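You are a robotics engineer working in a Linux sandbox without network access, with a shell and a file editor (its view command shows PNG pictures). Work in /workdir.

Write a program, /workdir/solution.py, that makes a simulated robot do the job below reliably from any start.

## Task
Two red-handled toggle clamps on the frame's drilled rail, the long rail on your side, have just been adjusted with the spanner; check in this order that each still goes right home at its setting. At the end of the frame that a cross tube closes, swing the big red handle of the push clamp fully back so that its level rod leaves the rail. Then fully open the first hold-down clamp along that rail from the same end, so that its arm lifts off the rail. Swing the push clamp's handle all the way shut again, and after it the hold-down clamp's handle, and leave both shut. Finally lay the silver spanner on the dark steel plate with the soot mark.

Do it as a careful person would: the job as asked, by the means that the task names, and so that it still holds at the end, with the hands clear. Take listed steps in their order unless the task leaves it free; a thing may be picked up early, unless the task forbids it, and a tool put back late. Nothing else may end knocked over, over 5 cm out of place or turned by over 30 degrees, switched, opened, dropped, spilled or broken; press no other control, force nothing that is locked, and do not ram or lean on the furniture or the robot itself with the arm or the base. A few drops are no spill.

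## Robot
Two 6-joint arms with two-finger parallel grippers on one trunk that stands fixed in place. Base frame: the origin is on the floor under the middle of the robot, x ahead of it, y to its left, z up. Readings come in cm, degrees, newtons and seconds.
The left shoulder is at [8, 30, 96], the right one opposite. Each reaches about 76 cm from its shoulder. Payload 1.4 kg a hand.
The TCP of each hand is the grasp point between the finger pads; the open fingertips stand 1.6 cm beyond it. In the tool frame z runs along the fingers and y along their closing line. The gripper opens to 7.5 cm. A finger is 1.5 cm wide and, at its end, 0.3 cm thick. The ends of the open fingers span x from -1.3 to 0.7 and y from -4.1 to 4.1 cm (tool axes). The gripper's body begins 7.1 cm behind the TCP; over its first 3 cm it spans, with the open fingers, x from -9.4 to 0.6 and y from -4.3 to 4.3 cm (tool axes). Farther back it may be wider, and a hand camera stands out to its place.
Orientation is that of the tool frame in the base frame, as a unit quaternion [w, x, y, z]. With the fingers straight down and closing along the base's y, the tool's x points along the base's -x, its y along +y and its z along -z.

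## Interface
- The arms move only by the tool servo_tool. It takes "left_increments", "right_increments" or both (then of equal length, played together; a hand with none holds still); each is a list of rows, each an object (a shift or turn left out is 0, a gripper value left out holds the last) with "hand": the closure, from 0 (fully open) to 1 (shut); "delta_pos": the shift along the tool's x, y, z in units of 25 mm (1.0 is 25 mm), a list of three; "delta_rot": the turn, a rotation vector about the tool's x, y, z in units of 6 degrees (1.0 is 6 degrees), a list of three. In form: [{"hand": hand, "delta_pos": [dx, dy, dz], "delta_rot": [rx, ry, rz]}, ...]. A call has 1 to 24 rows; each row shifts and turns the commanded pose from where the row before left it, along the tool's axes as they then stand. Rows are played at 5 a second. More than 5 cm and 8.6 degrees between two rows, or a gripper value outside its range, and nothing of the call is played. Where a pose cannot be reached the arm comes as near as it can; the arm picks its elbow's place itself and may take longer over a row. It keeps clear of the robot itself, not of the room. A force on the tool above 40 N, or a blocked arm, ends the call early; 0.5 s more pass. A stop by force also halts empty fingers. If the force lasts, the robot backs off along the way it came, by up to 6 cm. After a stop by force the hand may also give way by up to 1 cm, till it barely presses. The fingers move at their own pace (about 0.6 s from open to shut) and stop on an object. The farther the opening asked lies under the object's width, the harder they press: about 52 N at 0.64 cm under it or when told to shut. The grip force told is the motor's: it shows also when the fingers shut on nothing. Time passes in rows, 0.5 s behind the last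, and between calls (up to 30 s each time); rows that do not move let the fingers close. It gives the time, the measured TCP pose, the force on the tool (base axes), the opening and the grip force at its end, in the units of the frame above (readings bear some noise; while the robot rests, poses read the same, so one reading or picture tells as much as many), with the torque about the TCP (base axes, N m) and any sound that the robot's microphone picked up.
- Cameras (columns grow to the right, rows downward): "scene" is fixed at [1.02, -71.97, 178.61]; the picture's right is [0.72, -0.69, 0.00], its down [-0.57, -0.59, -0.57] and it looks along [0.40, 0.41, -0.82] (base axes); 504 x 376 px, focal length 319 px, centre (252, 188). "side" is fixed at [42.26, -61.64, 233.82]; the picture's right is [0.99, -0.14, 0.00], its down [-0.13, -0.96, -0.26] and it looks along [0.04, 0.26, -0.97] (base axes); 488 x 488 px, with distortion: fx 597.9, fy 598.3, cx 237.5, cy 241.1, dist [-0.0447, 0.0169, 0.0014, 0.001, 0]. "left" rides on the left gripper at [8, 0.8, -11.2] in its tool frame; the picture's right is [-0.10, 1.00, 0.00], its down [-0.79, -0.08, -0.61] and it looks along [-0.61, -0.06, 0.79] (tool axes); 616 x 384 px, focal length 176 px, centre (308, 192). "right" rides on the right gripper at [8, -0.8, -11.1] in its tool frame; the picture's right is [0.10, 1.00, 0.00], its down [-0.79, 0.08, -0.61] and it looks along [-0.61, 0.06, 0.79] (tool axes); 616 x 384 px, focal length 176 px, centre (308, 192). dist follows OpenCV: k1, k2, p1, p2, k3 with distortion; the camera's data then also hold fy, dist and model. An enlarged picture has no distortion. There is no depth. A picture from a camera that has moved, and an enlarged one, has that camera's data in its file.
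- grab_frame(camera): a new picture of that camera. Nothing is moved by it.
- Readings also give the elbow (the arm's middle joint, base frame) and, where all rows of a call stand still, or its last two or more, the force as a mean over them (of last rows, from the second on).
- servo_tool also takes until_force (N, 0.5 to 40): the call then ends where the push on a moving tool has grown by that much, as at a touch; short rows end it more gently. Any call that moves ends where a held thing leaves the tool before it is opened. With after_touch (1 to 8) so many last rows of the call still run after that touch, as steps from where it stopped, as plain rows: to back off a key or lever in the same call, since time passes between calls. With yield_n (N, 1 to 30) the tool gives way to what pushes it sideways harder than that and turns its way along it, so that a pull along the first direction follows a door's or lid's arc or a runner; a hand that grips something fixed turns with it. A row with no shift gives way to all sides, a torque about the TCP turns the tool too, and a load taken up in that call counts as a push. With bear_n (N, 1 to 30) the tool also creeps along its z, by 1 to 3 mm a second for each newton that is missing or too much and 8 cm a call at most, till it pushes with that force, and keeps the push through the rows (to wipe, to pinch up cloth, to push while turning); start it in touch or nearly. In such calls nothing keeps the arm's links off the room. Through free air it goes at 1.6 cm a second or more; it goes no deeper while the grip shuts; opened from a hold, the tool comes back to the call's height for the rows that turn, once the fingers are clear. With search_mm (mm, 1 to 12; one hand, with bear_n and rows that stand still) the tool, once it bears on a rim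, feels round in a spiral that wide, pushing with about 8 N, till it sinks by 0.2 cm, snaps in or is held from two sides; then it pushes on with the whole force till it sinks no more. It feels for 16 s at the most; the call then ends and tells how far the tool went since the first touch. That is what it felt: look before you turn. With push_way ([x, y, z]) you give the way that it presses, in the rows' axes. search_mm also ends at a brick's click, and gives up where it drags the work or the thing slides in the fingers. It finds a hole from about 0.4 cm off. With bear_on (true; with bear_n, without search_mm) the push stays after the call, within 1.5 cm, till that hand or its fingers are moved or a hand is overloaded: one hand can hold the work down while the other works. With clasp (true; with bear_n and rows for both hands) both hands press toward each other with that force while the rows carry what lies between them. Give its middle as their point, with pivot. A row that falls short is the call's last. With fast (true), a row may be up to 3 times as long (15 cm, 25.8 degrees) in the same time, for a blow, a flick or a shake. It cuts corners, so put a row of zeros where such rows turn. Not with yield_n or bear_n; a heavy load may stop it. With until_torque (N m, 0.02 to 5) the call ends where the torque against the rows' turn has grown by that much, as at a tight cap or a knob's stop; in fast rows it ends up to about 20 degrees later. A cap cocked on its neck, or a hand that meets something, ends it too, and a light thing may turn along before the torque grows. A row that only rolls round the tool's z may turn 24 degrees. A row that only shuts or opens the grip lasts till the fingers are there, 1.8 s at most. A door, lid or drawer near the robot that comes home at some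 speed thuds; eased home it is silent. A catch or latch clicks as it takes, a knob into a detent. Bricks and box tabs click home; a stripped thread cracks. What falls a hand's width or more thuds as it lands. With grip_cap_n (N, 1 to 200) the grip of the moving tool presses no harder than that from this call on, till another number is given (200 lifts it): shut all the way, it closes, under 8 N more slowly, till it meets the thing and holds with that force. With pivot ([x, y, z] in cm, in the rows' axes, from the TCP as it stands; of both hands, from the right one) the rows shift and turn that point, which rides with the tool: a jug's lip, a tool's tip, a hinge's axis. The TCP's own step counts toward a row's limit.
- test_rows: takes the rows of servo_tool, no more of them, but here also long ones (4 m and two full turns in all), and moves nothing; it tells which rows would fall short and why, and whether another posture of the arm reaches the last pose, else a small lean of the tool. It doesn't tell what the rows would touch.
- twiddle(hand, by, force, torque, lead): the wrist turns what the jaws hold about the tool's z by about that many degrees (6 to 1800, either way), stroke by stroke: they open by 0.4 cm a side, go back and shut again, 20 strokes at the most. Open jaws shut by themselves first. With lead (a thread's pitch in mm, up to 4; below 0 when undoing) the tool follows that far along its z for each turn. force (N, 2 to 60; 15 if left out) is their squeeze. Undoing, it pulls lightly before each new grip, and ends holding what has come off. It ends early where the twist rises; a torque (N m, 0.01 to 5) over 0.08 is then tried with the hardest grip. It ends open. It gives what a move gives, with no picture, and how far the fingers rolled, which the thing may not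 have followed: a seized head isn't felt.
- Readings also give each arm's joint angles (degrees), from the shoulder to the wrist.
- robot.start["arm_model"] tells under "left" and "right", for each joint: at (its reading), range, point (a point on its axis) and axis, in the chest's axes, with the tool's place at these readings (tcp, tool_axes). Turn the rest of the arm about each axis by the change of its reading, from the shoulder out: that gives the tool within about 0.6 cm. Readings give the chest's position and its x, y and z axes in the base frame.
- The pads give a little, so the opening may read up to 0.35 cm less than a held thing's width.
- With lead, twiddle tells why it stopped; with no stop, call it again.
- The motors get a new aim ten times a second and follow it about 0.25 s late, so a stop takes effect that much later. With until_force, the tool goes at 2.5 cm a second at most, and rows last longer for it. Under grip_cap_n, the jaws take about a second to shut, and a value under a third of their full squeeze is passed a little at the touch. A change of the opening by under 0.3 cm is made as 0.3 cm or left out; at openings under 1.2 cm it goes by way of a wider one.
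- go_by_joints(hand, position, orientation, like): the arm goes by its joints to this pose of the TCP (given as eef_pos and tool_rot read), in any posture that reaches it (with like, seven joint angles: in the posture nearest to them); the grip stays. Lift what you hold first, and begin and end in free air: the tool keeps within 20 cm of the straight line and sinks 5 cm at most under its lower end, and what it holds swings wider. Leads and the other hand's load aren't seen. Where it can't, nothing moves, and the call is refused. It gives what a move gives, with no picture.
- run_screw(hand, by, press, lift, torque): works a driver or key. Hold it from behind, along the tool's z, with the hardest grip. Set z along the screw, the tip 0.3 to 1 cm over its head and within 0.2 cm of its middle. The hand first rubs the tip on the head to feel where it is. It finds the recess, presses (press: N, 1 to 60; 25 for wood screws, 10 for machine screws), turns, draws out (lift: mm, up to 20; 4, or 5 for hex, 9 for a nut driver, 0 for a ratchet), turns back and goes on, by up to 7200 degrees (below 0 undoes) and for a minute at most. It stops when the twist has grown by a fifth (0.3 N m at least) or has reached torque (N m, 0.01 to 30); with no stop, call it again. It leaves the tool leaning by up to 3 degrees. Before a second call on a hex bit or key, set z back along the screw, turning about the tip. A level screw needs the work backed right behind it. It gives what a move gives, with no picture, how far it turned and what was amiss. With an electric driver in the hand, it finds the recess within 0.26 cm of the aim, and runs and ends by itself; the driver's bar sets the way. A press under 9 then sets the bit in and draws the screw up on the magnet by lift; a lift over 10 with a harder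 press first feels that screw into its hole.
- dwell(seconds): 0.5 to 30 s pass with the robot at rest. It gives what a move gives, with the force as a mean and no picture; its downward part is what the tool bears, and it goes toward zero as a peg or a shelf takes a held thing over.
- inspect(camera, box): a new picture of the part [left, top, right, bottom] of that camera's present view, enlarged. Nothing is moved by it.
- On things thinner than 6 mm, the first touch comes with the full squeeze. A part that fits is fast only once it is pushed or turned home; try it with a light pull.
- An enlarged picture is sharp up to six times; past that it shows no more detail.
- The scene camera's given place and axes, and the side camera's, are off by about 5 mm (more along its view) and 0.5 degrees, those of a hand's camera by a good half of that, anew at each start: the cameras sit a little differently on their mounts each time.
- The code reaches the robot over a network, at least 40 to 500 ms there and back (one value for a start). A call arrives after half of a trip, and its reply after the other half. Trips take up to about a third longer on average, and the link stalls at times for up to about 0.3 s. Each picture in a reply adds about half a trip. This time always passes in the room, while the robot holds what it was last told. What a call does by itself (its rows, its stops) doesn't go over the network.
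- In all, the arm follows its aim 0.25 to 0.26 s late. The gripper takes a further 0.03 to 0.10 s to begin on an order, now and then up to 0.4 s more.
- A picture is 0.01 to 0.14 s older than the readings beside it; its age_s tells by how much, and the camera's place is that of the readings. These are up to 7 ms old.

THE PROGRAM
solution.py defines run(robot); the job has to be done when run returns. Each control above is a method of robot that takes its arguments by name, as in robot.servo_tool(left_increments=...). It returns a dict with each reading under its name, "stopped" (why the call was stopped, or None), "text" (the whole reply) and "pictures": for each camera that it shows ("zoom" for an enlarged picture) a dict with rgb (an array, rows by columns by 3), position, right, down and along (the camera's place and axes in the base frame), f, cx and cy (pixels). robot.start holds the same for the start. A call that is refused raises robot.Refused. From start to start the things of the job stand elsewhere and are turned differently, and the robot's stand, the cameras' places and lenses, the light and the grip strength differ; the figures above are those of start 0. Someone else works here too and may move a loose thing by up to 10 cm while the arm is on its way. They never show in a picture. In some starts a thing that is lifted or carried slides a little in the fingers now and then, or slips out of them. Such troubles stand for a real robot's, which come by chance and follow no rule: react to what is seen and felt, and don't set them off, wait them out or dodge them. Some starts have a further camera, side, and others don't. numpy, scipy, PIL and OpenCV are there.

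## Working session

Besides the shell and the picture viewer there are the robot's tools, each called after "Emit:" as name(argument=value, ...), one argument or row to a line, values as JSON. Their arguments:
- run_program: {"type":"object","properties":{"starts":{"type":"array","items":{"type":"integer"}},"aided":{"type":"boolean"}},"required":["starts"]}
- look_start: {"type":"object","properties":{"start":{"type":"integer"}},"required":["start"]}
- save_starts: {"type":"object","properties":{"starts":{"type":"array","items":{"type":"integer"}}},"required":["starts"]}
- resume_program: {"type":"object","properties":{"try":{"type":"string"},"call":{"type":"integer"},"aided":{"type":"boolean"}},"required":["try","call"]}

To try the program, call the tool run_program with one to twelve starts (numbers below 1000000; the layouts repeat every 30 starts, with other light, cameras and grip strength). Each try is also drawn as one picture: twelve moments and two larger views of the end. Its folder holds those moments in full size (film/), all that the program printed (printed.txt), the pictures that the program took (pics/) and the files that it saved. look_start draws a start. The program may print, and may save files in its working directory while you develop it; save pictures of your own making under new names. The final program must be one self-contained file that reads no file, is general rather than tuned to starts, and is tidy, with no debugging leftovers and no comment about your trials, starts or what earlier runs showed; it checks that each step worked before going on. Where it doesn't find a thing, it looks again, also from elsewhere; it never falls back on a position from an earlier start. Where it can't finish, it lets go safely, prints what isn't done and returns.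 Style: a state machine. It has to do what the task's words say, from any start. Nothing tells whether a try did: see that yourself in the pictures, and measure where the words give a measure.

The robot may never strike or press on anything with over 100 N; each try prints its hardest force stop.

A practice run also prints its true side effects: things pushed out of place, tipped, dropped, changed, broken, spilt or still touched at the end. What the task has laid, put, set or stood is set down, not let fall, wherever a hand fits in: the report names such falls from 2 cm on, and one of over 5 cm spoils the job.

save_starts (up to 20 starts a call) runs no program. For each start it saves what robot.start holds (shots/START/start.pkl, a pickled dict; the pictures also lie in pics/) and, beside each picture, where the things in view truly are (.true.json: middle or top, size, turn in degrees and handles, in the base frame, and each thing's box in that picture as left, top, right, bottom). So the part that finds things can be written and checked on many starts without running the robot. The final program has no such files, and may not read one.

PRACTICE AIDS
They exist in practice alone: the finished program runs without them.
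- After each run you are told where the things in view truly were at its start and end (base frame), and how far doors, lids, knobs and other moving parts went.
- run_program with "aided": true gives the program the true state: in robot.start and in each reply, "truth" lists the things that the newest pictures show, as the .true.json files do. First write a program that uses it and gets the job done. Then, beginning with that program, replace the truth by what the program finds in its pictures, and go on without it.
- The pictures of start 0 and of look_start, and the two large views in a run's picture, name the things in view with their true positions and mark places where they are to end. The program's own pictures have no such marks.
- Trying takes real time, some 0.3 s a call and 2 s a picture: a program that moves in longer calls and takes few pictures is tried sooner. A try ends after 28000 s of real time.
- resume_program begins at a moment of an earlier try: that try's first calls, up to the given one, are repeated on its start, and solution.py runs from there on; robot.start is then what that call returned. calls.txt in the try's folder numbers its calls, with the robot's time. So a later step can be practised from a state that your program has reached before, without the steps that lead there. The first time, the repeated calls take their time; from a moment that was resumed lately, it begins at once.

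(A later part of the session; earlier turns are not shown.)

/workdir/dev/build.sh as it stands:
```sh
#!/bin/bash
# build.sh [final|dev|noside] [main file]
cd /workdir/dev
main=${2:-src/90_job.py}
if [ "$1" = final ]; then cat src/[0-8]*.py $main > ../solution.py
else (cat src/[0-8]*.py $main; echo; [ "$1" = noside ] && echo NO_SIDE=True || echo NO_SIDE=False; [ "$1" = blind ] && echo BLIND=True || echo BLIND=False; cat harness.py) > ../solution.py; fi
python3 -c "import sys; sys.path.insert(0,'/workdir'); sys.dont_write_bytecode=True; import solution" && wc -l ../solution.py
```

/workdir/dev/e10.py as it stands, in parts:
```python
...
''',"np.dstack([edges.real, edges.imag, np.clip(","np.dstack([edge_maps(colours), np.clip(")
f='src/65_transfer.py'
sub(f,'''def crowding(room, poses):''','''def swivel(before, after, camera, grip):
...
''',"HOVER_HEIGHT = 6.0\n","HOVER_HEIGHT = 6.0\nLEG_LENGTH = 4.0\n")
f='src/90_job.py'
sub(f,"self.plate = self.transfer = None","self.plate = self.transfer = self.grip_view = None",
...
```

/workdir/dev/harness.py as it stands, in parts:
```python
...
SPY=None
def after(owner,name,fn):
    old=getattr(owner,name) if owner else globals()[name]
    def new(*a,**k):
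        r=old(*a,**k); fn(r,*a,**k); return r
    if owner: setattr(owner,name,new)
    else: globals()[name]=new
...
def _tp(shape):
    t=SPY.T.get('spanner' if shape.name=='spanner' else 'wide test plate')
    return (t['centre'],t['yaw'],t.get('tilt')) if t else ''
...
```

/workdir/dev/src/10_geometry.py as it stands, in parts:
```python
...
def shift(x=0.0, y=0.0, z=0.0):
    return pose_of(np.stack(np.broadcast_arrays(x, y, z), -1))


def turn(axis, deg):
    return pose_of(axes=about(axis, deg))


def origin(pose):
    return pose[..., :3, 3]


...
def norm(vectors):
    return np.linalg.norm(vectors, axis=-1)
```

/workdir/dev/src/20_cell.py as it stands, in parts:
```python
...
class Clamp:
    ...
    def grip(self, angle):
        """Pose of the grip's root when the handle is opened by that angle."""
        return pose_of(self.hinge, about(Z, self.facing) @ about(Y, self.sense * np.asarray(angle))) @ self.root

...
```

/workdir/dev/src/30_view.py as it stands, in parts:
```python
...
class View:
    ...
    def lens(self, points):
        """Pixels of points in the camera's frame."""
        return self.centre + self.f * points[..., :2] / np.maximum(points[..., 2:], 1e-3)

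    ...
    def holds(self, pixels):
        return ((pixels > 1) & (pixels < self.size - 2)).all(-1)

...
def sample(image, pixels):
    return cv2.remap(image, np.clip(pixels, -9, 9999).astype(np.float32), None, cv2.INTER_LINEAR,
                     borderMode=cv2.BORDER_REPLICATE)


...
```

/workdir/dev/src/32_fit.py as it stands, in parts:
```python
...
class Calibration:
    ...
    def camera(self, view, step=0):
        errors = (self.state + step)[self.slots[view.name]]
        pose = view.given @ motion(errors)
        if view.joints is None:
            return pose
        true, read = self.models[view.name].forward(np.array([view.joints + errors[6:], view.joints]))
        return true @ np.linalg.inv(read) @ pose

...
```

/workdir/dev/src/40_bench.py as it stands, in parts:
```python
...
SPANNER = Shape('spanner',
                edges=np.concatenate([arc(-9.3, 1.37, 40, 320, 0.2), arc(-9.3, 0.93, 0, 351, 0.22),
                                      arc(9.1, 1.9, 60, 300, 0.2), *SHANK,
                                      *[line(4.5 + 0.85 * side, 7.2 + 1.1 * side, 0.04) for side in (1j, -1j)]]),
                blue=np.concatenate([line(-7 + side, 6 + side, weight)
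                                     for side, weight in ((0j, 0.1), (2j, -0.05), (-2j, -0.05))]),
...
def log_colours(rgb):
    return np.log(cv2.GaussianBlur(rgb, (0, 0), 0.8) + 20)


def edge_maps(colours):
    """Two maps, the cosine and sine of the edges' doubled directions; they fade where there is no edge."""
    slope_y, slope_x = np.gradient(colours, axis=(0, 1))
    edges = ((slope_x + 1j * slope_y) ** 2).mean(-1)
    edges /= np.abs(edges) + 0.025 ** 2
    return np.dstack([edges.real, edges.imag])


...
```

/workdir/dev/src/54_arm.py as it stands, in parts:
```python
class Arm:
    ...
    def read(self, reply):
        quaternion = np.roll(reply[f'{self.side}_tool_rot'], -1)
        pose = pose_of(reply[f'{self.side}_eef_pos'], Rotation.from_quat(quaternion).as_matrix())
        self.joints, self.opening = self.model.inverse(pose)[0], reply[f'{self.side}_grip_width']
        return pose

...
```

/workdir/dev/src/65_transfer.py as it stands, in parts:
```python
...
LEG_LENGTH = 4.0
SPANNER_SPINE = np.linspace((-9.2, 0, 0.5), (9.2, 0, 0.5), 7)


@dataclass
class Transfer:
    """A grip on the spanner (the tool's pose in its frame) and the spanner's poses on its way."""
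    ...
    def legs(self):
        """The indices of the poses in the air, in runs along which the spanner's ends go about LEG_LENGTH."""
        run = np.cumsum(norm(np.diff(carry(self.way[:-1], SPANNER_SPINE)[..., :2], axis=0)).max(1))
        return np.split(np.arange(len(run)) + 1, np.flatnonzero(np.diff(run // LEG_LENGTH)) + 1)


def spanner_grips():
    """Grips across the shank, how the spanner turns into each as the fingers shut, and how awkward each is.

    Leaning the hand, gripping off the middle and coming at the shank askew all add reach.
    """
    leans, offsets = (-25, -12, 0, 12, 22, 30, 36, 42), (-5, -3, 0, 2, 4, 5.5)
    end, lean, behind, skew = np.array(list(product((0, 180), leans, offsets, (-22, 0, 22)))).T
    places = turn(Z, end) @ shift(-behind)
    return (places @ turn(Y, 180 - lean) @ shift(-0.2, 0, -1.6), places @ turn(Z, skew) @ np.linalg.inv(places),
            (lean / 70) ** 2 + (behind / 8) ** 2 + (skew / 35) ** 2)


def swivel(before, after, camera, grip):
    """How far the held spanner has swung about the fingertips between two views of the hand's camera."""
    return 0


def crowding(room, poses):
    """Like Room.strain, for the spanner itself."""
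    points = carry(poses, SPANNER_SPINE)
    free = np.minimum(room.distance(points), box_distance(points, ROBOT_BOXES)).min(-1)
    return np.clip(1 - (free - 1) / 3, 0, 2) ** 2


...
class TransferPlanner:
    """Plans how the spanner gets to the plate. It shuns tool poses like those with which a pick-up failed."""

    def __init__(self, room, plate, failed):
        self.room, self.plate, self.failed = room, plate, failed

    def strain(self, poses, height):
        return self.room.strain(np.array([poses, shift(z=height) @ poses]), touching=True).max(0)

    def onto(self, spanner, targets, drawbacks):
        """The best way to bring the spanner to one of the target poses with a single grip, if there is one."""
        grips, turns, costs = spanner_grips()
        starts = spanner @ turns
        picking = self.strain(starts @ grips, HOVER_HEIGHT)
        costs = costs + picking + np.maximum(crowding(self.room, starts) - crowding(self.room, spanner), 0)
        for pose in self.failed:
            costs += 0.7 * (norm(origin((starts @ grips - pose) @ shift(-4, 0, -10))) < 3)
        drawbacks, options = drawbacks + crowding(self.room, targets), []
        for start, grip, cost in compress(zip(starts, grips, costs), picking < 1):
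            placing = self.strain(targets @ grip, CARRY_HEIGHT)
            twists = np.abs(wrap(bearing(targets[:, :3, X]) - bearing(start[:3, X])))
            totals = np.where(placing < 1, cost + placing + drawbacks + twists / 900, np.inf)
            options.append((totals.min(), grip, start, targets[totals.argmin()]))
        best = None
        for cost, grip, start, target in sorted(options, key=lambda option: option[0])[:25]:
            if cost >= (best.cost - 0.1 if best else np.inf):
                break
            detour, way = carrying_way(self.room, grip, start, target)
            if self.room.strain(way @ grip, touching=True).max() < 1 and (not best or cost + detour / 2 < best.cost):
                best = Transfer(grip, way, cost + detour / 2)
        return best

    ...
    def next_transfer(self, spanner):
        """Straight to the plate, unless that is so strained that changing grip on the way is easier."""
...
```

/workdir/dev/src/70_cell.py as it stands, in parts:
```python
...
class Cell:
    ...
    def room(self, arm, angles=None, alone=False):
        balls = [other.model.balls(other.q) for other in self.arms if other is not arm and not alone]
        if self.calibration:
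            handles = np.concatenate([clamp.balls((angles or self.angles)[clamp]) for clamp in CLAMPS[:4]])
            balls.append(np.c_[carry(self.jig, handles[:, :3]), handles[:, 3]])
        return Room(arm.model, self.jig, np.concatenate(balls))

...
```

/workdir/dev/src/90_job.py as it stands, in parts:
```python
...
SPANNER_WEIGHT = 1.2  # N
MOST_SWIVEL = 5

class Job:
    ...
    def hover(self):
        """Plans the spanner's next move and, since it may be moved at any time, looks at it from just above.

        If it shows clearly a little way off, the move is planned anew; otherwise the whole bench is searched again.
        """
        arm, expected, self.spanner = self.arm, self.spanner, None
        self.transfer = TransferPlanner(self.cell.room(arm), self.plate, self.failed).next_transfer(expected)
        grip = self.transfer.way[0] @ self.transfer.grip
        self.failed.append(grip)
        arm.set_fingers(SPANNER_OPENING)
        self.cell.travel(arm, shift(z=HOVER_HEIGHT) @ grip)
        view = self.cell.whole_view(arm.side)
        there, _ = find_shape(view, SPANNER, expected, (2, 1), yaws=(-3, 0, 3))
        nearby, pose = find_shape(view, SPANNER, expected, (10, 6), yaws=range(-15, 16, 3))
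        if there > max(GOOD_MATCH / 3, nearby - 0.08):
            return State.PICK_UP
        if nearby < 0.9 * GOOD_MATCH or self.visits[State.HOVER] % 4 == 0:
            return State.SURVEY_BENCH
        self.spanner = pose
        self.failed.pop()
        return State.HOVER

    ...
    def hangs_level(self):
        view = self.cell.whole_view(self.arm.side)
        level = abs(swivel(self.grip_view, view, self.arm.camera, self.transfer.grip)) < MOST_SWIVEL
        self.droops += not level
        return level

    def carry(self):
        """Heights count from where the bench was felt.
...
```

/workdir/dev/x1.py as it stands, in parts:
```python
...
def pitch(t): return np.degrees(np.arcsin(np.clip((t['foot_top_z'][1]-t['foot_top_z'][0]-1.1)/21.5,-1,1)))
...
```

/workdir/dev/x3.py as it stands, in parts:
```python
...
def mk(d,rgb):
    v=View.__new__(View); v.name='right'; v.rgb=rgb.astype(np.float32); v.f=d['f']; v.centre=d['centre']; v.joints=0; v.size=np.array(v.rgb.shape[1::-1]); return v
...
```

```bash
cd /workdir/dev; cat ed.py; python3 - <<'E'
import re
p='src/65_transfer.py'; s=open(p).read()
def sub(a,b):
    global s
    assert s.count(a)==1,(s.count(a),a); s=s.replace(a,b)
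sub('''def swivel(before, after, camera, grip):
    """How far the held spanner has swung about the fingertips between two views of the hand's camera."""
    return 0


''','')
sub('''SPANNER_SPINE = np.linspace((-9.2, 0, 0.5), (9.2, 0, 0.5), 7)
''','''SPANNER_SPINE = np.linspace((-9.2, 0, 0.5), (9.2, 0, 0.5), 7)
FINGERTIPS = shift(0.2, 0, 1.6)
''')
sub('''np.flatnonzero(np.diff(run // LEG_LENGTH)) + 1)
''','''np.flatnonzero(np.diff(run // LEG_LENGTH)) + 1)

    def swivel(self, camera, before, after):
        """How far the spanner has swung about the fingertips between two views, told by its end near the camera."""
        tips, near = origin(self.grip @ FINGERTIPS)[0], np.sign(self.grip[0, X])
        points = np.array(list(product(np.linspace(2 * near, 11 * near - tips, 60), np.linspace(-2, 2, 41), (0,))))
        angles = np.r_[0, -20:21]
        swung = np.linalg.inv(self.grip @ camera) @ shift(tips, 0, 0.5) @ turn(Y, angles)
        pixels = before.lens(carry(swung, points))
        seen = (before.holds(pixels[0]) & after.holds(pixels))[..., None]
        first, second = ((seen * sample(edge_maps(log_colours(view.rgb)), places)).reshape(len(angles), -1)
                         for view, places in ((before, pixels[:1]), (after, pixels)))
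        return angles[np.argmax((first * second).sum(1) / (norm(first) * norm(second) + 1e-6))]
''')
sub('''    return (places @ turn(Y, 180 - lean) @ shift(-0.2, 0, -1.6), places @ turn(Z, skew) @ np.linalg.inv(places),
            (lean / 70) ** 2 + (behind / 8) ** 2 + (skew / 35) ** 2)''',
'''    return (places @ turn(Y, 180 - lean) @ np.linalg.inv(FINGERTIPS), places @ turn(Z, skew) @ np.linalg.inv(places),
            (lean / 70) ** 2 + (behind / 8) ** 2 + (skew / 35) ** 2)''')
sub('''    """Plans how the spanner gets to the plate. It shuns tool poses like those with which a pick-up failed."""

    def __init__(self, room, plate, failed):
        self.room, self.plate, self.failed = room, plate, failed
''','''    """Plans how the spanner gets to the plate.

    It shuns tool poses like those with which a pick-up failed, and awkward grips the more the spanner has drooped.
    """

    def __init__(self, room, plate, failed, droops):
        self.room, self.plate, self.failed, self.droops = room, plate, failed, droops
''')
sub('''        grips, turns, costs = spanner_grips()
''','''        grips, turns, awkward = spanner_grips()
''')
sub('''        costs = costs + picking + np.maximum(crowding(self.room, starts) - crowding(self.room, spanner), 0)
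''','''        costs = picking + (1 + self.droops) * awkward
        costs += np.maximum(crowding(self.room, starts) - crowding(self.room, spanner), 0)
''')
open(p,'w').write(s)
p='src/90_job.py'; s=open(p).read()
sub('MOST_SWIVEL = 5','MOST_SWIVEL = 3')
sub('''        self.transfer = TransferPlanner(self.cell.room(arm), self.plate, self.failed).next_transfer(expected)
''','''        planner = TransferPlanner(self.cell.room(arm), self.plate, self.failed, self.droops)
        self.transfer = planner.next_transfer(expected)
''')
sub('abs(swivel(self.grip_view, view, self.arm.camera, self.transfer.grip)) < MOST_SWIVEL','abs(self.transfer.swivel(self.arm.camera, self.grip_view, view)) <= MOST_SWIVEL')
open(p,'w').write(s)
E
cat > x4.py <<'E'
from x3 import *
lv=[];dr=[]
t=time.time();n=0
for d in D:
    for s in d['shots'][1:]:
        a=Transfer(d['grip'],None,0).swivel(d['camera'],mk(d,d['shots'][0][0]),mk(d,s[0])); n+=1
        (dr if pitch(s[1])>5 else lv).append(int(a))
print(Counter(lv),sorted(Counter(dr).items()),(time.time()-t)/n)
E
python3 x4.py; cat harness.py; cat sm.py; cat pat.py
```

```text
def sub(f,*pairs):
    f='/workdir/dev/'+f; s=open(f).read()
    for a,b in zip(pairs[::2],pairs[1::2]):
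        assert s.count(a)==1,(f,s.count(a),a); s=s.replace(a,b)
    open(f,'w').write(s)
def between(f,a,b,new):
    f='/workdir/dev/'+f; s=open(f).read(); i=s.index(a); j=s.index(b,i+1) if b else len(s)
    open(f,'w').write(s[:i]+new+s[j:])
Counter({0: 95, 1: 10, -1: 5, 2: 1}) [(-18, 1), (-10, 2), (-9, 2), (-8, 1), (-7, 1), (-6, 2), (-5, 6), (6, 7), (7, 7), (9, 1), (10, 3), (11, 3), (12, 1), (13, 1), (14, 2), (15, 4), (16, 1), (17, 3)] 0.042625503719977614
# ---- dev harness ----
import pickle, time as _t, traceback
np.set_printoptions(precision=2,suppress=True,linewidth=200)
class Spy:
    def __init__(s,robot):
        s._r=robot; s.start=robot.start; s.Refused=robot.Refused; s.T={}; s.n=0; s.log=[]; s.t=0; s.note(robot.start)
    def note(s,r):
        for x in r.get('truth') or []: s.T[x['name']]=x
        s.t=r.get('time_s',s.t)
        if 'right_eef_pos' in r: s.last={k:v for k,v in r.items() if k.startswith(('left','right'))}
    def __getattr__(s,k):
        f=getattr(s._r,k)
        def g(**kw):
            r=f(**kw); s.n+=1; s.note(r)
            if BLIND and kw.get('camera') in('scene','side'):
                for p in r['pictures'].values(): p['rgb']=np.full_like(p['rgb'],90)
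            o=[l[:90] for l in r['text'].split('\n') if 'out of reach' in l or 'sound' in l or 'would' in l]
            if r['stopped'] or o: print(f'  [{s.n}]',r['stopped'],o)
            s.log.append(dict(n=s.n,k=k,kw={a:b for a,b in kw.items() if 'incr' not in a},T={a:s.T.get(a) for a in ('near push clamp','drilled rail near clamp','spanner','wide test plate')},read=s.last,t=s.t,text=r['text'] if r['stopped'] or o else ''))
            return r
        return g
    def ang(s,c): return s.T.get('near push clamp' if c is PUSH else 'drilled rail near clamp',{}).get('now')
SPY=None
def after(owner,name,fn):
    old=getattr(owner,name) if owner else globals()[name]
    def new(*a,**k):
        r=old(*a,**k); fn(r,*a,**k); return r
    if owner: setattr(owner,name,new)
    else: globals()[name]=new
def _ob(r,cell,views,least,target=None):
    if target or VERBOSE: print(f'  [{SPY.n}] obs',views[0].name,' '.join(f'{m:.1f}'.replace('0.','.') for m in r.values()),cell.calibration.state[:3])
after(Cell,'observe',_ob); VERBOSE=False; SHOWN=set()
def _cal(r,cell,arm):
    if arm not in SHOWN: SHOWN.add(arm); print(f'[{SPY.n}] t{SPY.t:.0f} cal',arm.side,cell.calibration.state[:3],cell.calibration.state[cell.calibration.slots[arm.side]].round(1))
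after(Cell,'calibrate',_cal)
after(Cell,'plan_stroke',lambda r,*a:print(f'[{SPY.n}] t{SPY.t:.0f}',r[0].side,r[1].clamp.name,round(r[1].start,1),r[1].end,'h',r[1].heading,'roll',r[1].roll,r[1].pitches))
after(Cell,'take_hold',lambda r,c,arm,s,q:print(f'  [{SPY.n}] hold',r,arm.opening,SPY.last[arm.side+'_grasp_force'],'true',SPY.ang(s.clamp)))
after(None,'read_angle',lambda r,v,j,k,c:print(f'  [{SPY.n}] angle {v.name} {r[0]:.1f}+-{r[1]**.5:.1f} m {r[2]:.2f} true',SPY.ang(c)))
def traced(name):
    old=globals()[name]
    def new(arm,s,*a):
        n=len(SPY.log); r=old(arm,s,*a); k='near push clamp' if s.clamp is PUSH else 'drilled rail near clamp'
        print(' ',name,' '.join(f"{(e['T'][k] or {}).get('now',0):.0f}/{e['read'][arm.side+'_grip_width']:.1f}" for e in SPY.log[n:])); return r
    globals()[name]=new
traced('swing'); traced('lever_over')
_run=run
def run(robot):
    global SPY
    SPY=Spy(robot)
    if NO_SIDE: robot.start['pictures'].pop('side',None)
    t=_t.process_time()
    try: _run(SPY)
    except Exception: traceback.print_exc(file=__import__('sys').stdout)
    print('END calls',SPY.n,'time',SPY.t,'cpu',round(_t.process_time()-t))
    pickle.dump(SPY.log,open('log.pkl','wb')); print(' '*2500)
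def _tp(shape):
    t=SPY.T.get('spanner' if shape.name=='spanner' else 'wide test plate')
    return (t['centre'],t['yaw'],t.get('tilt')) if t else ''
after(None,'find_shape',lambda r,v,sh,*a,**k:print(f'  [{SPY.n}] find {sh.name} {v.name} {r[0]:.2f}',origin(r[1])[:2].round(1),round(float(bearing(r[1][:3,0]))),_tp(sh)))
def _nt(t,pl,sp):
    g=t.grip; print(f'[{SPY.n}] t{SPY.t:.0f} transfer c{t.cost:.2f} lean',np.degrees(np.arccos(-g[2,2])).round(),'off',origin(g@shift(.2,0,1.6))[0].round(1),'skew',wrap(bearing(t.way[0][:3,0])-bearing(sp[:3,0])).round(),'to',origin(t.way[-1]).round(1),bearing(t.way[-1][:3,0]).round())
after(TransferPlanner,'next_transfer',_nt)
def _st(tag):
    def f(r,job):
        a=job.arm; print(f'[{SPY.n}] {tag}>{r.name}',origin(a.pose@shift(.2,0,1.6)).round(1),'w',a.opening,_tp(SPANNER))
    return f
for _n in ('hover','pick_up','carry','set_down'): after(Job,_n,_st(_n))
after(Arm,'touch_down',lambda r,a,p:print(f'  [{SPY.n}] touch',origin(a.pose-p).round(1),[e['read'][a.side+'_eef_pos'][2] for e in SPY.log[-5:]],_tp(SPANNER)))
SHOTS=[]
def _keep(r,v,sh,middle,reach,**k):
    t=SPY.T.get('spanner' if sh.name=='spanner' else 'wide test plate')
    SHOTS.append(dict(n=SPY.n,name=v.name,rgb=v.rgb.astype(np.uint8),pose=v.pose,f=v.f,centre=v.centre,joints=v.joints,shape=sh.name,middle=middle,reach=reach,k=k,r=r,true=t))
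    pickle.dump(SHOTS,open('shots.pkl','wb'))
after(None,'find_shape',_keep)
import sys,glob,re
for d in sorted(glob.glob(f'/workdir/runs/{sys.argv[1]}_start*'),key=lambda d:int(d.split('start')[-1])):
    t=[l.rstrip() for l in open(d+'/printed.txt') if l.strip()]; o=[]
    for l in t:
        if m:=re.search(r'\] t\d+ (\w)\w+ (\w)\S+ clamp (\S+) (\S+) h (\S+) roll (\S+)',l): o.append(f' {m[1]}{m[2].upper()}'+(f'h{m[5]}' if m[5]!='0' else ''))
        elif 'hold False' in l: o.append('!w'+l.split()[3])
        elif m:=re.search(r'angle (\w+) (\S+)\+-(\S+) m (\S+) true (\S+)',l):
            a=float(m[2]); tr=a if m[5]=='None' else float(m[5])
            if not o[-1].startswith('>') or m[5]=='None': o.append(f'>{tr:.0f}')
            if abs(a-tr)>2 or float(m[4])<.6 or m[1] in('left','right'): o.append(f'>({m[1]} {a:.0f}±{m[3]} m{m[4]})')
        elif m:=re.search(r'find (\w)\w+ (\w+) (\S+) \[\s*(\S+)\s+(\S+?)\s*\] \S+ ?(?:\(\[(\S+), (\S+),)?',l):
            e=((float(m[4])-float(m[6]))**2+(float(m[5])-float(m[7]))**2)**.5 if m[6] else 0
            o.append(f' {m[1].upper() if m[2]=="right" else m[1]}{m[3][1:]}'+(f'*{e:.0f}' if e>2.5 else ''))
        elif m:=re.search(r'transfer (\S+) lean (\d+)\S* off (\S+) skew (\S+)',l): o.append(f' T[{m[1]} l{m[2]} o{m[3]} s{float(m[4]):.0f}]')
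        elif m:=re.search(r'(hover|pick_up|carry|set_down)>(\w).* w (\S+)',l): o.append(f' {m[1][:4]}>{m[2]}'+(f'{m[3]}' if m[1]!='set_down' else ''))
        elif m:=re.search(r'touch \[.* (\S+?) ?\] \[',l): o.append(f' z{m[1]}')
        elif 'blocked' in l: o.append('b')
        elif re.search(r'obs |swing|lever_over|hold True|\] t\d+ cal|^Both',l): pass
        elif l.startswith('END'): o.append(' '+l[4:])
        else: o.append('\n   '+l[:130]+'\n')
    print(d.split('start')[-1]+':'+''.join(o))
import sys,glob,re
for d in sorted(glob.glob(f'/workdir/runs/{sys.argv[1]}_start*')):
    s=''.join({'s':'.','g':'G','i':'i'}[l.split()[-1][0]] if 'go_by' not in l else 'J' for l in open(d+'/calls.txt'))
    print(d.split('start')[-1],len(s),'calls after each grip:',[len(m) for m in re.findall(r'G\.{6,}G(\.+)(?=G|i)',s)],'J' in s)
```

```bash
cd /workdir/dev; grep -c swivel harness.py; python3 - <<'E'
from ed import *
if 'swivel' not in open('harness.py').read():
    open('harness.py','a').write('''after(Transfer,'swivel',lambda r,*a:print(f'  [{SPY.n}] swivel {r}',_tp(SPANNER)))\n''')
if 'swivel' not in open('sm.py').read():
    sub('sm.py',"        elif 'blocked' in l","        elif m:=re.search(r'swivel (\\S+)',l): o.append(f' ~{m[1]}')\n        elif 'blocked' in l")
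E
./build.sh dev; sed -n 1,50p src/65_transfer.py
```

```text
0
1616 ../solution.py
# ---------------------------------------------------------------------------------------------
# Moving the spanner
# ---------------------------------------------------------------------------------------------

PLATE_THICKNESS = 0.4
CARRY_HEIGHT = 2.6
HOVER_HEIGHT = 6.0
LEG_LENGTH = 4.0
SPANNER_SPINE = np.linspace((-9.2, 0, 0.5), (9.2, 0, 0.5), 7)
FINGERTIPS = shift(0.2, 0, 1.6)


@dataclass
class Transfer:
    """A grip on the spanner (the tool's pose in its frame) and the spanner's poses on its way."""
    grip: np.ndarray
    way: np.ndarray
    cost: float

    def legs(self):
        """The indices of the poses in the air, in runs along which the spanner's ends go about LEG_LENGTH."""
        run = np.cumsum(norm(np.diff(carry(self.way[:-1], SPANNER_SPINE)[..., :2], axis=0)).max(1))
        return np.split(np.arange(len(run)) + 1, np.flatnonzero(np.diff(run // LEG_LENGTH)) + 1)

    def swivel(self, camera, before, after):
        """How far the spanner has swung about the fingertips between two views, told by its end near the camera."""
        tips, near = origin(self.grip @ FINGERTIPS)[0], np.sign(self.grip[0, X])
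        points = np.array(list(product(np.linspace(2 * near, 11 * near - tips, 60), np.linspace(-2, 2, 41), (0,))))
        angles = np.r_[0, -20:21]
        swung = np.linalg.inv(self.grip @ camera) @ shift(tips, 0, 0.5) @ turn(Y, angles)
        pixels = before.lens(carry(swung, points))
        seen = (before.holds(pixels[0]) & after.holds(pixels))[..., None]
        first, second = ((seen * sample(edge_maps(log_colours(view.rgb)), places)).reshape(len(angles), -1)
                         for view, places in ((before, pixels[:1]), (after, pixels)))
        return angles[np.argmax((first * second).sum(1) / (norm(first) * norm(second) + 1e-6))]


def spanner_grips():
    """Grips across the shank, how the spanner turns into each as the fingers shut, and how awkward each is.

    Leaning the hand, gripping off the middle and coming at the shank askew all add reach.
    """
    leans, offsets = (-25, -12, 0, 12, 22, 30, 36, 42), (-5, -3, 0, 2, 4, 5.5)
    end, lean, behind, skew = np.array(list(product((0, 180), leans, offsets, (-22, 0, 22)))).T
    places = turn(Z, end) @ shift(-behind)
    return (places @ turn(Y, 180 - lean) @ np.linalg.inv(FINGERTIPS), places @ turn(Z, skew) @ np.linalg.inv(places),
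            (lean / 70) ** 2 + (behind / 8) ** 2 + (skew / 35) ** 2)


def crowding(room, poses):
```

Emit:
run_program(
  starts=[216021,219005,231029,240021,243026,246021],
  aided=true,
)

```text
start 216021: the program ran to its end; ended at 503 s after 333 calls; force stops 0; side effects: none; picture: runs/043_start216021/film.png
truly, at the start (base frame, cm): near push clamp middle [69.5, 9.3, 95.4], turned to -0.0 degrees (shut 0.0, open 115.0); drilled rail near clamp middle [50.1, 29.5, 96.2], turned to -0.0 degrees (shut 0.0, open 62.0); spanner middle [53.9, -34.8, 76.3], turned -14.0 degrees; wide test plate middle [73.3, -19.9, 76.2], turned 127.0 degrees; tape measure middle [46.7, -42.4, 79.3], turned 75.0 degrees; far push clamp middle [32.4, 46.3, 95.4], turned to -0.0 degrees (shut 0.0, open 115.0); anti-spatter spray trigger middle [40.9, -48.1, 94.0], turned to -0.0 degrees (shut 0.0, open 20.0); far push clamp plunger middle [34.4, 48.2, 91.2], slid to 0.04 (shut 0.0, open 3.0); anti-spatter spray middle [39.6, -50.9, 87.2], turned -115.0 degrees; degreaser spray trigger middle [54.1, -49.8, 94.0], turned to -0.0 degrees (shut 0.0, open 20.0); degreaser spray middle [52.0, -52.0, 87.2], turned -135.0 degrees; drilled rail near clamp bar middle [56.4, 35.7, 96.2], turned to 0.0 degrees (shut 0.0, open 90.0); plain cross tube middle [48.6, 62.5, 91.0], turned 45.0 degrees; drilled steel rail middle [25.5, 68.7, 91.0], turned 45.0 degrees; drilled rail far clamp middle [14.6, 65.0, 96.2], turned to -0.0 degrees (shut 0.0, open 62.0); rubber mallet middle [72.8, -41.7, 78.9], turned 45.0 degrees
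truly, at the end (base frame, cm): near push clamp middle [69.5, 9.3, 95.4], turned to -0.0 degrees (shut 0.0, open 115.0); drilled rail near clamp middle [50.1, 29.5, 96.2], turned to -0.0 degrees (shut 0.0, open 62.0); spanner middle [74.9, -19.4, 76.8], turned -11.0 degrees; wide test plate middle [73.3, -19.9, 76.2], turned 127.0 degrees; far push clamp middle [32.4, 46.3, 95.4], turned to -0.0 degrees (shut 0.0, open 115.0); far push clamp plunger middle [34.4, 48.2, 91.2], slid to 0.04 (shut 0.0, open 3.0); anti-spatter spray trigger middle [40.9, -48.1, 94.0], turned to -0.0 degrees (shut 0.0, open 20.0); drilled rail far clamp middle [14.6, 65.0, 96.2], turned to -0.0 degrees (shut 0.0, open 62.0); drilled rail near clamp bar middle [56.4, 35.7, 96.2], turned to 0.0 degrees (shut 0.0, open 90.0); drilled rail far clamp bar middle [21.0, 71.4, 96.7], turned to 0.0 degrees (shut 0.0, open 90.0); drilled steel rail middle [25.5, 68.7, 91.0], turned 45.0 degrees; plain cross tube middle [48.6, 62.5, 91.0], turned 45.0 degrees; degreaser spray trigger middle [54.1, -49.8, 94.0], turned to -0.0 degrees (shut 0.0, open 20.0); anti-spatter spray middle [39.6, -50.9, 87.2], turned -115.0 degrees; tape measure middle [46.7, -42.4, 79.3], turned 75.0 degrees; degreaser spray middle [52.0, -52.0, 87.2], turned -135.0 degrees
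truly, parts that move: near push clamp turns from 0 (shut) to 115 (open) degrees: -0 at the start, -0 to 115 on the way, -0 at the end; drilled rail near clamp turns from 0 (shut) to 62 (open) degrees: -0 at the start, -0 to 62 on the way, -0 at the end; far push clamp turns from 0 (shut) to 115 (open) degrees: -0 at the start, -0 to -0 on the way, -0 at the end; anti-spatter spray trigger turns from 0 (shut) to 20 (open) degrees: -0 at the start, -0 to -0 on the way, -0 at the end; far push clamp plunger slides from 0 (shut) to 30 (open) mm: 0.4 at the start, 0.4 to 0.4 on the way, 0.4 at the end; degreaser spray trigger turns from 0 (shut) to 20 (open) degrees: -0 at the start, -0 to -0 on the way, -0 at the end; drilled rail near clamp bar turns from 0 (shut) to 90 (open) degrees: 0 at the start, -0.2 to 90 on the way, 0 at the end; drilled rail far clamp turns from 0 (shut) to 62 (open) degrees: -0 at the start, -0 to -0 on the way, -0 at the end

start 219005: the program ran to its end; ended at 434 s after 271 calls; force stops 0; side effects: none; picture: runs/043_start219005/film.png
truly, at the start (base frame, cm): near push clamp middle [62.4, 9.3, 95.4], turned to -0.0 degrees (shut 0.0, open 115.0); drilled rail near clamp middle [43.0, 29.5, 96.2], turned to -0.0 degrees (shut 0.0, open 62.0); spanner middle [58.3, -22.3, 76.5], turned -119.0 degrees; wide test plate middle [75.0, -8.8, 76.2], turned 138.0 degrees; tape measure middle [39.6, -42.4, 79.3], turned 75.0 degrees; drilled rail near clamp bar middle [49.3, 35.7, 96.2], turned to 0.0 degrees (shut 0.0, open 90.0); anti-spatter spray trigger middle [33.8, -48.1, 94.0], turned to -0.0 degrees (shut 0.0, open 20.0); degreaser spray trigger middle [47.1, -49.8, 94.0], turned to -0.0 degrees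 (shut 0.0, open 20.0); anti-spatter spray middle [32.5, -50.9, 87.2], turned -115.0 degrees; degreaser spray middle [44.9, -52.0, 87.2], turned -135.0 degrees; near push clamp plunger middle [64.3, 11.2, 91.2], slid to 0.04 (shut 0.0, open 3.0); far push clamp middle [25.4, 46.3, 95.4], turned to -0.0 degrees (shut 0.0, open 115.0); far push clamp plunger middle [27.3, 48.2, 91.2], slid to 0.04 (shut 0.0, open 3.0); end tube clamp middle [70.1, 33.1, 96.2], turned to -0.0 degrees (shut 0.0, open 62.0); rubber mallet middle [65.8, -41.7, 78.9], turned 45.0 degrees; shop rag middle [53.0, -63.9, 76.3], its own corners [[53.5, -74.7, 76.3], [63.3, -63.6, 76.3], [52.5, -53.6, 76.6], [42.7, -64.6, 76.3]], 100% lying open
truly, at the end (base frame, cm): near push clamp middle [62.4, 9.3, 95.4], turned to -0.0 degrees (shut 0.0, open 115.0); drilled rail near clamp middle [43.0, 29.5, 96.2], turned to -0.0 degrees (shut 0.0, open 62.0); spanner middle [74.6, -8.6, 76.7], turned -161.0 degrees; wide test plate middle [75.0, -8.8, 76.2], turned 139.0 degrees; far push clamp middle [25.4, 46.3, 95.4], turned to -0.0 degrees (shut 0.0, open 115.0); anti-spatter spray trigger middle [33.8, -48.1, 94.0], turned to -0.0 degrees (shut 0.0, open 20.0); far push clamp plunger middle [27.3, 48.2, 91.2], slid to 0.04 (shut 0.0, open 3.0); degreaser spray trigger middle [47.1, -49.8, 94.0], turned to -0.0 degrees (shut 0.0, open 20.0); drilled rail near clamp bar middle [49.3, 35.7, 96.2], turned to 0.0 degrees (shut 0.0, open 90.0); cross tube clamp bar middle [40.2, 64.2, 96.2], turned to 0.0 degrees (shut 0.0, open 90.0); plain cross tube middle [41.6, 62.5, 91.0], turned 45.0 degrees; cross tube clamp middle [33.9, 70.4, 96.2], turned to -0.0 degrees (shut 0.0, open 62.0); anti-spatter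 spray middle [32.5, -50.9, 87.2], turned -115.0 degrees; drilled rail far clamp middle [7.5, 65.0, 96.2], turned to -0.0 degrees (shut 0.0, open 62.0); degreaser spray middle [44.9, -52.0, 87.2], turned -135.0 degrees; drilled steel rail middle [18.4, 68.7, 91.0], turned 45.0 degrees
truly, parts that move: near push clamp turns from 0 (shut) to 115 (open) degrees: -0 at the start, -0 to 115 on the way, -0 at the end; drilled rail near clamp turns from 0 (shut) to 62 (open) degrees: -0 at the start, -0 to 62 on the way, -0 at the end; drilled rail near clamp bar turns from 0 (shut) to 90 (open) degrees: 0 at the start, -0.2 to 90 on the way, 0 at the end; anti-spatter spray trigger turns from 0 (shut) to 20 (open) degrees: -0 at the start, -0 to -0 on the way, -0 at the end; degreaser spray trigger turns from 0 (shut) to 20 (open) degrees: -0 at the start, -0 to -0 on the way, -0 at the end; near push clamp plunger slides from 0 (shut) to 30 (open) mm: 0.4 at the start, 0.4 to 30 on the way, 0.4 at the end; far push clamp turns from 0 (shut) to 115 (open) degrees: -0 at the start, -0 to -0 on the way, -0 at the end; far push clamp plunger slides from 0 (shut) to 30 (open) mm: 0.4 at the start, 0.4 to 0.4 on the way, 0.4 at the end

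start 231029: the program ran to its end; ended at 485 s after 283 calls; force stops 1, the hardest at 40 N; side effects: none; picture: runs/043_start231029/film.png
truly, at the start (base frame, cm): near push clamp middle [65.7, -32.6, 95.4], turned to -0.0 degrees (shut 0.0, open 115.0); drilled rail near clamp middle [66.3, -4.6, 96.2], turned to -0.0 degrees (shut 0.0, open 62.0); spanner middle [29.6, -55.3, 76.5], turned -148.0 degrees; wide test plate middle [67.1, -50.0, 76.2], turned 109.0 degrees; far push clamp middle [65.7, 19.8, 95.4], turned to -0.0 degrees (shut 0.0, open 115.0); near push clamp plunger middle [68.4, -32.6, 91.2], slid to 0.04 (shut 0.0, open 3.0); far push clamp plunger middle [68.4, 19.8, 91.2], slid to 0.04 (shut 0.0, open 3.0); drilled rail far clamp middle [66.3, 45.6, 96.2], turned to -0.0 degrees (shut 0.0, open 62.0); tape measure middle [13.0, -53.0, 79.3], turned 30.0 degrees; drilled steel rail middle [76.6, 40.5, 91.0], turned 0.0 degrees; drilled rail far clamp bar middle [75.4, 45.6, 96.7], turned to 0.0 degrees (shut 0.0, open 90.0); anti-spatter spray trigger middle [4.9, -53.0, 94.0], turned to -0.0 degrees (shut 0.0, open 20.0); rubber mallet middle [32.0, -71.0, 78.9], turned 0.0 degrees; degreaser spray trigger middle [13.1, -63.5, 94.0], turned to -0.0 degrees (shut 0.0, open 20.0); drilled rail near clamp bar middle [75.1, -4.6, 96.2], turned to 0.0 degrees (shut 0.0, open 90.0)
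truly, at the end (base frame, cm): near push clamp middle [65.7, -32.6, 95.4], turned to -0.0 degrees (shut 0.0, open 115.0); drilled rail near clamp middle [66.3, -4.6, 96.2], turned to -0.0 degrees (shut 0.0, open 62.0); spanner middle [67.7, -51.0, 76.8], turned -41.0 degrees; wide test plate middle [67.1, -50.0, 76.2], turned 108.0 degrees; anti-spatter spray trigger middle [4.9, -53.0, 94.0], turned to -0.0 degrees (shut 0.0, open 20.0); degreaser spray trigger middle [13.1, -63.5, 94.0], turned to -0.0 degrees (shut 0.0, open 20.0); anti-spatter spray middle [2.0, -54.0, 87.2], turned -160.0 degrees; degreaser spray middle [10.0, -63.5, 87.2], turned -180.0 degrees; tape measure middle [13.0, -53.0, 79.3], turned 30.0 degrees; drilled rail far clamp middle [66.3, 45.6, 96.2], turned to -0.0 degrees (shut 0.0, open 62.0); shop rag middle [7.2, -77.7, 76.3], its own corners [[0.0, -85.7, 76.3], [14.8, -84.8, 76.3], [14.2, -70.1, 76.6], [-0.5, -70.9, 76.3]], 100% lying open
truly, parts that move: near push clamp turns from 0 (shut) to 115 (open) degrees: -0 at the start, -0 to 115 on the way, -0 at the end; drilled rail near clamp turns from 0 (shut) to 62 (open) degrees: -0 at the start, -0 to 62 on the way, -0 at the end; far push clamp turns from 0 (shut) to 115 (open) degrees: -0 at the start, -0 to -0 on the way, -0 at the end; near push clamp plunger slides from 0 (shut) to 30 (open) mm: 0.4 at the start, 0.4 to 30 on the way, 0.4 at the end; far push clamp plunger slides from 0 (shut) to 30 (open) mm: 0.4 at the start, 0.4 to 0.4 on the way, 0.4 at the end; drilled rail far clamp turns from 0 (shut) to 62 (open) degrees: -0 at the start, -0 to -0 on the way, -0 at the end; drilled rail far clamp bar turns from 0 (shut) to 90 (open) degrees: 0 at the start, 0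 to 0 on the way, 0 at the end; anti-spatter spray trigger turns from 0 (shut) to 20 (open) degrees: -0 at the start, -0 to -0 on the way, -0 at the end

start 240021: the program ran to its end; ended at 573 s after 337 calls; force stops 0; side effects: none; picture: runs/043_start240021/film.png
truly, at the start (base frame, cm): near push clamp middle [69.5, 9.3, 95.4], turned to -0.0 degrees (shut 0.0, open 115.0); drilled rail near clamp middle [50.1, 29.5, 96.2], turned to -0.0 degrees (shut 0.0, open 62.0); spanner middle [53.9, -34.8, 76.3], turned -14.0 degrees; wide test plate middle [73.3, -19.9, 76.2], turned 127.0 degrees; tape measure middle [46.7, -42.4, 79.3], turned 75.0 degrees; far push clamp middle [32.4, 46.3, 95.4], turned to -0.0 degrees (shut 0.0, open 115.0); far push clamp plunger middle [34.4, 48.2, 91.2], slid to 0.04 (shut 0.0, open 3.0); anti-spatter spray trigger middle [40.9, -48.1, 94.0], turned to -0.0 degrees (shut 0.0, open 20.0); anti-spatter spray middle [39.6, -50.9, 87.2], turned -115.0 degrees; degreaser spray trigger middle [54.1, -49.8, 94.0], turned to -0.0 degrees (shut 0.0, open 20.0); degreaser spray middle [52.0, -52.0, 87.2], turned -135.0 degrees; drilled rail near clamp bar middle [56.4, 35.7, 96.2], turned to 0.0 degrees (shut 0.0, open 90.0); plain cross tube middle [48.6, 62.5, 91.0], turned 45.0 degrees; cross tube clamp bar middle [47.2, 64.2, 96.2], turned to 0.0 degrees (shut 0.0, open 90.0); drilled steel rail middle [25.5, 68.7, 91.0], turned 45.0 degrees; drilled rail far clamp middle [14.6, 65.0, 96.2], turned to -0.0 degrees (shut 0.0, open 62.0)
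truly, at the end (base frame, cm): near push clamp middle [69.5, 9.3, 95.4], turned to -0.0 degrees (shut 0.0, open 115.0); drilled rail near clamp middle [50.1, 29.5, 96.2], turned to -0.0 degrees (shut 0.0, open 62.0); spanner middle [73.8, -19.7, 76.7], turned -3.0 degrees; wide test plate middle [73.3, -19.9, 76.2], turned 127.0 degrees; far push clamp middle [32.4, 46.3, 95.4], turned to -0.0 degrees (shut 0.0, open 115.0); far push clamp plunger middle [34.4, 48.2, 91.2], slid to 0.04 (shut 0.0, open 3.0); anti-spatter spray trigger middle [40.9, -48.1, 94.0], turned to -0.0 degrees (shut 0.0, open 20.0); drilled rail far clamp middle [14.6, 65.0, 96.2], turned to -0.0 degrees (shut 0.0, open 62.0); cross tube clamp bar middle [47.2, 64.2, 96.2], turned to 0.0 degrees (shut 0.0, open 90.0); drilled rail near clamp bar middle [56.4, 35.7, 96.2], turned to 0.0 degrees (shut 0.0, open 90.0); drilled rail far clamp bar middle [21.0, 71.4, 96.7], turned to 0.0 degrees (shut 0.0, open 90.0); cross tube clamp middle [41.0, 70.4, 96.2], turned to -0.0 degrees (shut 0.0, open 62.0); drilled steel rail middle [25.5, 68.7, 91.0], turned 45.0 degrees; plain cross tube middle [48.6, 62.5, 91.0], turned 45.0 degrees; degreaser spray trigger middle [54.1, -49.8, 94.0], turned to -0.0 degrees (shut 0.0, open 20.0); anti-spatter spray middle [39.6, -50.9, 87.2], turned -115.0 degrees
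truly, parts that move: near push clamp turns from 0 (shut) to 115 (open) degrees: -0 at the start, -0 to 115 on the way, -0 at the end; drilled rail near clamp turns from 0 (shut) to 62 (open) degrees: -0 at the start, -0 to 62 on the way, -0 at the end; far push clamp turns from 0 (shut) to 115 (open) degrees: -0 at the start, -0 to -0 on the way, -0 at the end; far push clamp plunger slides from 0 (shut) to 30 (open) mm: 0.4 at the start, 0.4 to 0.4 on the way, 0.4 at the end; anti-spatter spray trigger turns from 0 (shut) to 20 (open) degrees: -0 at the start, -0 to -0 on the way, -0 at the end; degreaser spray trigger turns from 0 (shut) to 20 (open) degrees: -0 at the start, -0 to -0 on the way, -0 at the end; drilled rail near clamp bar turns from 0 (shut) to 90 (open) degrees: 0 at the start, -0.2 to 90 on the way, 0 at the end; cross tube clamp bar turns from 0 (shut) to 90 (open) degrees: 0 at the start, 0 to 0 on the way, 0 at the end

start 243026: the program ran to its end; ended at 506 s after 318 calls; force stops 0; side effects: none; picture: runs/043_start243026/film.png
truly, at the start (base frame, cm): near push clamp middle [69.5, 9.3, 95.4], turned to -0.0 degrees (shut 0.0, open 115.0); drilled rail near clamp middle [50.1, 29.5, 96.2], turned to -0.0 degrees (shut 0.0, open 62.0); spanner middle [53.7, -35.7, 76.4], turned 127.0 degrees; wide test plate middle [75.0, -13.3, 76.2], turned -135.0 degrees; tape measure middle [46.7, -42.4, 79.3], turned 75.0 degrees; far push clamp middle [32.4, 46.3, 95.4], turned to -0.0 degrees (shut 0.0, open 115.0); far push clamp plunger middle [34.4, 48.2, 91.2], slid to 0.04 (shut 0.0, open 3.0); anti-spatter spray trigger middle [40.9, -48.1, 94.0], turned to -0.0 degrees (shut 0.0, open 20.0); anti-spatter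 spray middle [39.6, -50.9, 87.2], turned -115.0 degrees; degreaser spray trigger middle [54.1, -49.8, 94.0], turned to -0.0 degrees (shut 0.0, open 20.0); degreaser spray middle [52.0, -52.0, 87.2], turned -135.0 degrees; drilled rail near clamp bar middle [56.4, 35.7, 96.2], turned to 0.0 degrees (shut 0.0, open 90.0); plain cross tube middle [48.6, 62.5, 91.0], turned 45.0 degrees; cross tube clamp bar middle [47.2, 64.2, 96.2], turned to 0.0 degrees (shut 0.0, open 90.0); drilled steel rail middle [25.5, 68.7, 91.0], turned 45.0 degrees; drilled rail far clamp middle [14.6, 65.0, 96.2], turned to -0.0 degrees (shut 0.0, open 62.0)
truly, at the end (base frame, cm): near push clamp middle [69.5, 9.3, 95.4], turned to -0.0 degrees (shut 0.0, open 115.0); drilled rail near clamp middle [50.1, 29.5, 96.2], turned to -0.0 degrees (shut 0.0, open 62.0); spanner middle [74.9, -13.8, 76.8], turned -154.0 degrees; wide test plate middle [74.9, -13.3, 76.2], turned -135.0 degrees; far push clamp middle [32.4, 46.3, 95.4], turned to -0.0 degrees (shut 0.0, open 115.0); far push clamp plunger middle [34.4, 48.2, 91.2], slid to 0.04 (shut 0.0, open 3.0); anti-spatter spray trigger middle [40.9, -48.1, 94.0], turned to -0.0 degrees (shut 0.0, open 20.0); drilled rail far clamp middle [14.6, 65.0, 96.2], turned to -0.0 degrees (shut 0.0, open 62.0); drilled rail near clamp bar middle [56.4, 35.7, 96.2], turned to 0.0 degrees (shut 0.0, open 90.0); cross tube clamp bar middle [47.2, 64.2, 96.2], turned to 0.0 degrees (shut 0.0, open 90.0); degreaser spray trigger middle [54.1, -49.8, 94.0], turned to -0.0 degrees (shut 0.0, open 20.0); cross tube clamp middle [41.0, 70.4, 96.2], turned to -0.0 degrees (shut 0.0, open 62.0); drilled rail far clamp bar middle [21.0, 71.4, 96.7], turned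 to 0.0 degrees (shut 0.0, open 90.0); drilled steel rail middle [25.5, 68.7, 91.0], turned 45.0 degrees; plain cross tube middle [48.6, 62.5, 91.0], turned 45.0 degrees; anti-spatter spray middle [39.6, -50.9, 87.2], turned -115.0 degrees
truly, parts that move: near push clamp turns from 0 (shut) to 115 (open) degrees: -0 at the start, -0 to 115 on the way, -0 at the end; drilled rail near clamp turns from 0 (shut) to 62 (open) degrees: -0 at the start, -0 to 62 on the way, -0 at the end; far push clamp turns from 0 (shut) to 115 (open) degrees: -0 at the start, -0 to -0 on the way, -0 at the end; far push clamp plunger slides from 0 (shut) to 30 (open) mm: 0.4 at the start, 0.4 to 0.4 on the way, 0.4 at the end; anti-spatter spray trigger turns from 0 (shut) to 20 (open) degrees: -0 at the start, -0 to -0 on the way, -0 at the end; degreaser spray trigger turns from 0 (shut) to 20 (open) degrees: -0 at the start, -0 to -0 on the way, -0 at the end; drilled rail near clamp bar turns from 0 (shut) to 90 (open) degrees: 0 at the start, 0 to 90 on the way, 0 at the end; cross tube clamp bar turns from 0 (shut) to 90 (open) degrees: 0 at the start, 0 to 0 on the way, 0 at the end

start 246021: the program ran to its end; ended at 566 s after 384 calls; force stops 0; side effects: none; picture: runs/043_start246021/film.png
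truly, at the start (base frame, cm): near push clamp middle [69.5, 9.3, 95.4], turned to -0.0 degrees (shut 0.0, open 115.0); drilled rail near clamp middle [50.1, 29.5, 96.2], turned to -0.0 degrees (shut 0.0, open 62.0); spanner middle [53.9, -34.8, 76.3], turned -14.0 degrees; wide test plate middle [73.3, -19.9, 76.2], turned 127.0 degrees; tape measure middle [46.7, -42.4, 79.3], turned 75.0 degrees; far push clamp middle [32.4, 46.3, 95.4], turned to -0.0 degrees (shut 0.0, open 115.0); far push clamp plunger middle [34.4, 48.2, 91.2], slid to 0.04 (shut 0.0, open 3.0); anti-spatter spray trigger middle [40.9, -48.1, 94.0], turned to -0.0 degrees (shut 0.0, open 20.0); anti-spatter spray middle [39.6, -50.9, 87.2], turned -115.0 degrees; degreaser spray trigger middle [54.1, -49.8, 94.0], turned to -0.0 degrees (shut 0.0, open 20.0); degreaser spray middle [52.0, -52.0, 87.2], turned -135.0 degrees; drilled rail near clamp bar middle [56.4, 35.7, 96.2], turned to 0.0 degrees (shut 0.0, open 90.0); plain cross tube middle [48.6, 62.5, 91.0], turned 45.0 degrees; cross tube clamp bar middle [47.2, 64.2, 96.2], turned to 0.0 degrees (shut 0.0, open 90.0); drilled steel rail middle [25.5, 68.7, 91.0], turned 45.0 degrees; drilled rail far clamp middle [14.6, 65.0, 96.2], turned to -0.0 degrees (shut 0.0, open 62.0)
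truly, at the end (base frame, cm): near push clamp middle [69.5, 9.3, 95.4], turned to -0.0 degrees (shut 0.0, open 115.0); drilled rail near clamp middle [50.1, 29.5, 96.2], turned to -0.0 degrees (shut 0.0, open 62.0); spanner middle [72.6, -19.2, 76.7], turned -21.0 degrees; wide test plate middle [73.2, -20.0, 76.2], turned 127.0 degrees; far push clamp middle [32.4, 46.3, 95.4], turned to -0.0 degrees (shut 0.0, open 115.0); far push clamp plunger middle [34.4, 48.2, 91.2], slid to 0.04 (shut 0.0, open 3.0); anti-spatter spray trigger middle [40.9, -48.1, 94.0], turned to -0.0 degrees (shut 0.0, open 20.0); drilled rail far clamp middle [14.6, 65.0, 96.2], turned to -0.0 degrees (shut 0.0, open 62.0); cross tube clamp bar middle [47.2, 64.2, 96.2], turned to 0.0 degrees (shut 0.0, open 90.0); drilled rail near clamp bar middle [56.4, 35.7, 96.2], turned to 0.0 degrees (shut 0.0, open 90.0); cross tube clamp middle [41.0, 70.4, 96.2], turned to -0.0 degrees (shut 0.0, open 62.0); drilled rail far clamp bar middle [21.0, 71.4, 96.7], turned to 0.0 degrees (shut 0.0, open 90.0); drilled steel rail middle [25.5, 68.7, 91.0], turned 45.0 degrees; plain cross tube middle [48.6, 62.5, 91.0], turned 45.0 degrees; degreaser spray trigger middle [54.1, -49.8, 94.0], turned to -0.0 degrees (shut 0.0, open 20.0); anti-spatter spray middle [39.6, -50.9, 87.2], turned -115.0 degrees
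truly, parts that move: near push clamp turns from 0 (shut) to 115 (open) degrees: -0 at the start, -0 to 115 on the way, -0 at the end; drilled rail near clamp turns from 0 (shut) to 62 (open) degrees: -0 at the start, -0 to 62 on the way, -0 at the end; far push clamp turns from 0 (shut) to 115 (open) degrees: -0 at the start, -0 to -0 on the way, -0 at the end; far push clamp plunger slides from 0 (shut) to 30 (open) mm: 0.4 at the start, 0.4 to 0.4 on the way, 0.4 at the end; anti-spatter spray trigger turns from 0 (shut) to 20 (open) degrees: -0 at the start, -0 to -0 on the way, -0 at the end; degreaser spray trigger turns from 0 (shut) to 20 (open) degrees: -0 at the start, -0 to -0 on the way, -0 at the end; drilled rail near clamp bar turns from 0 (shut) to 90 (open) degrees: 0 at the start, -0.1 to 90 on the way, 0 at the end; cross tube clamp bar turns from 0 (shut) to 90 (open) degrees: 0 at the start, 0 to 0 on the way, 0 at the end
```

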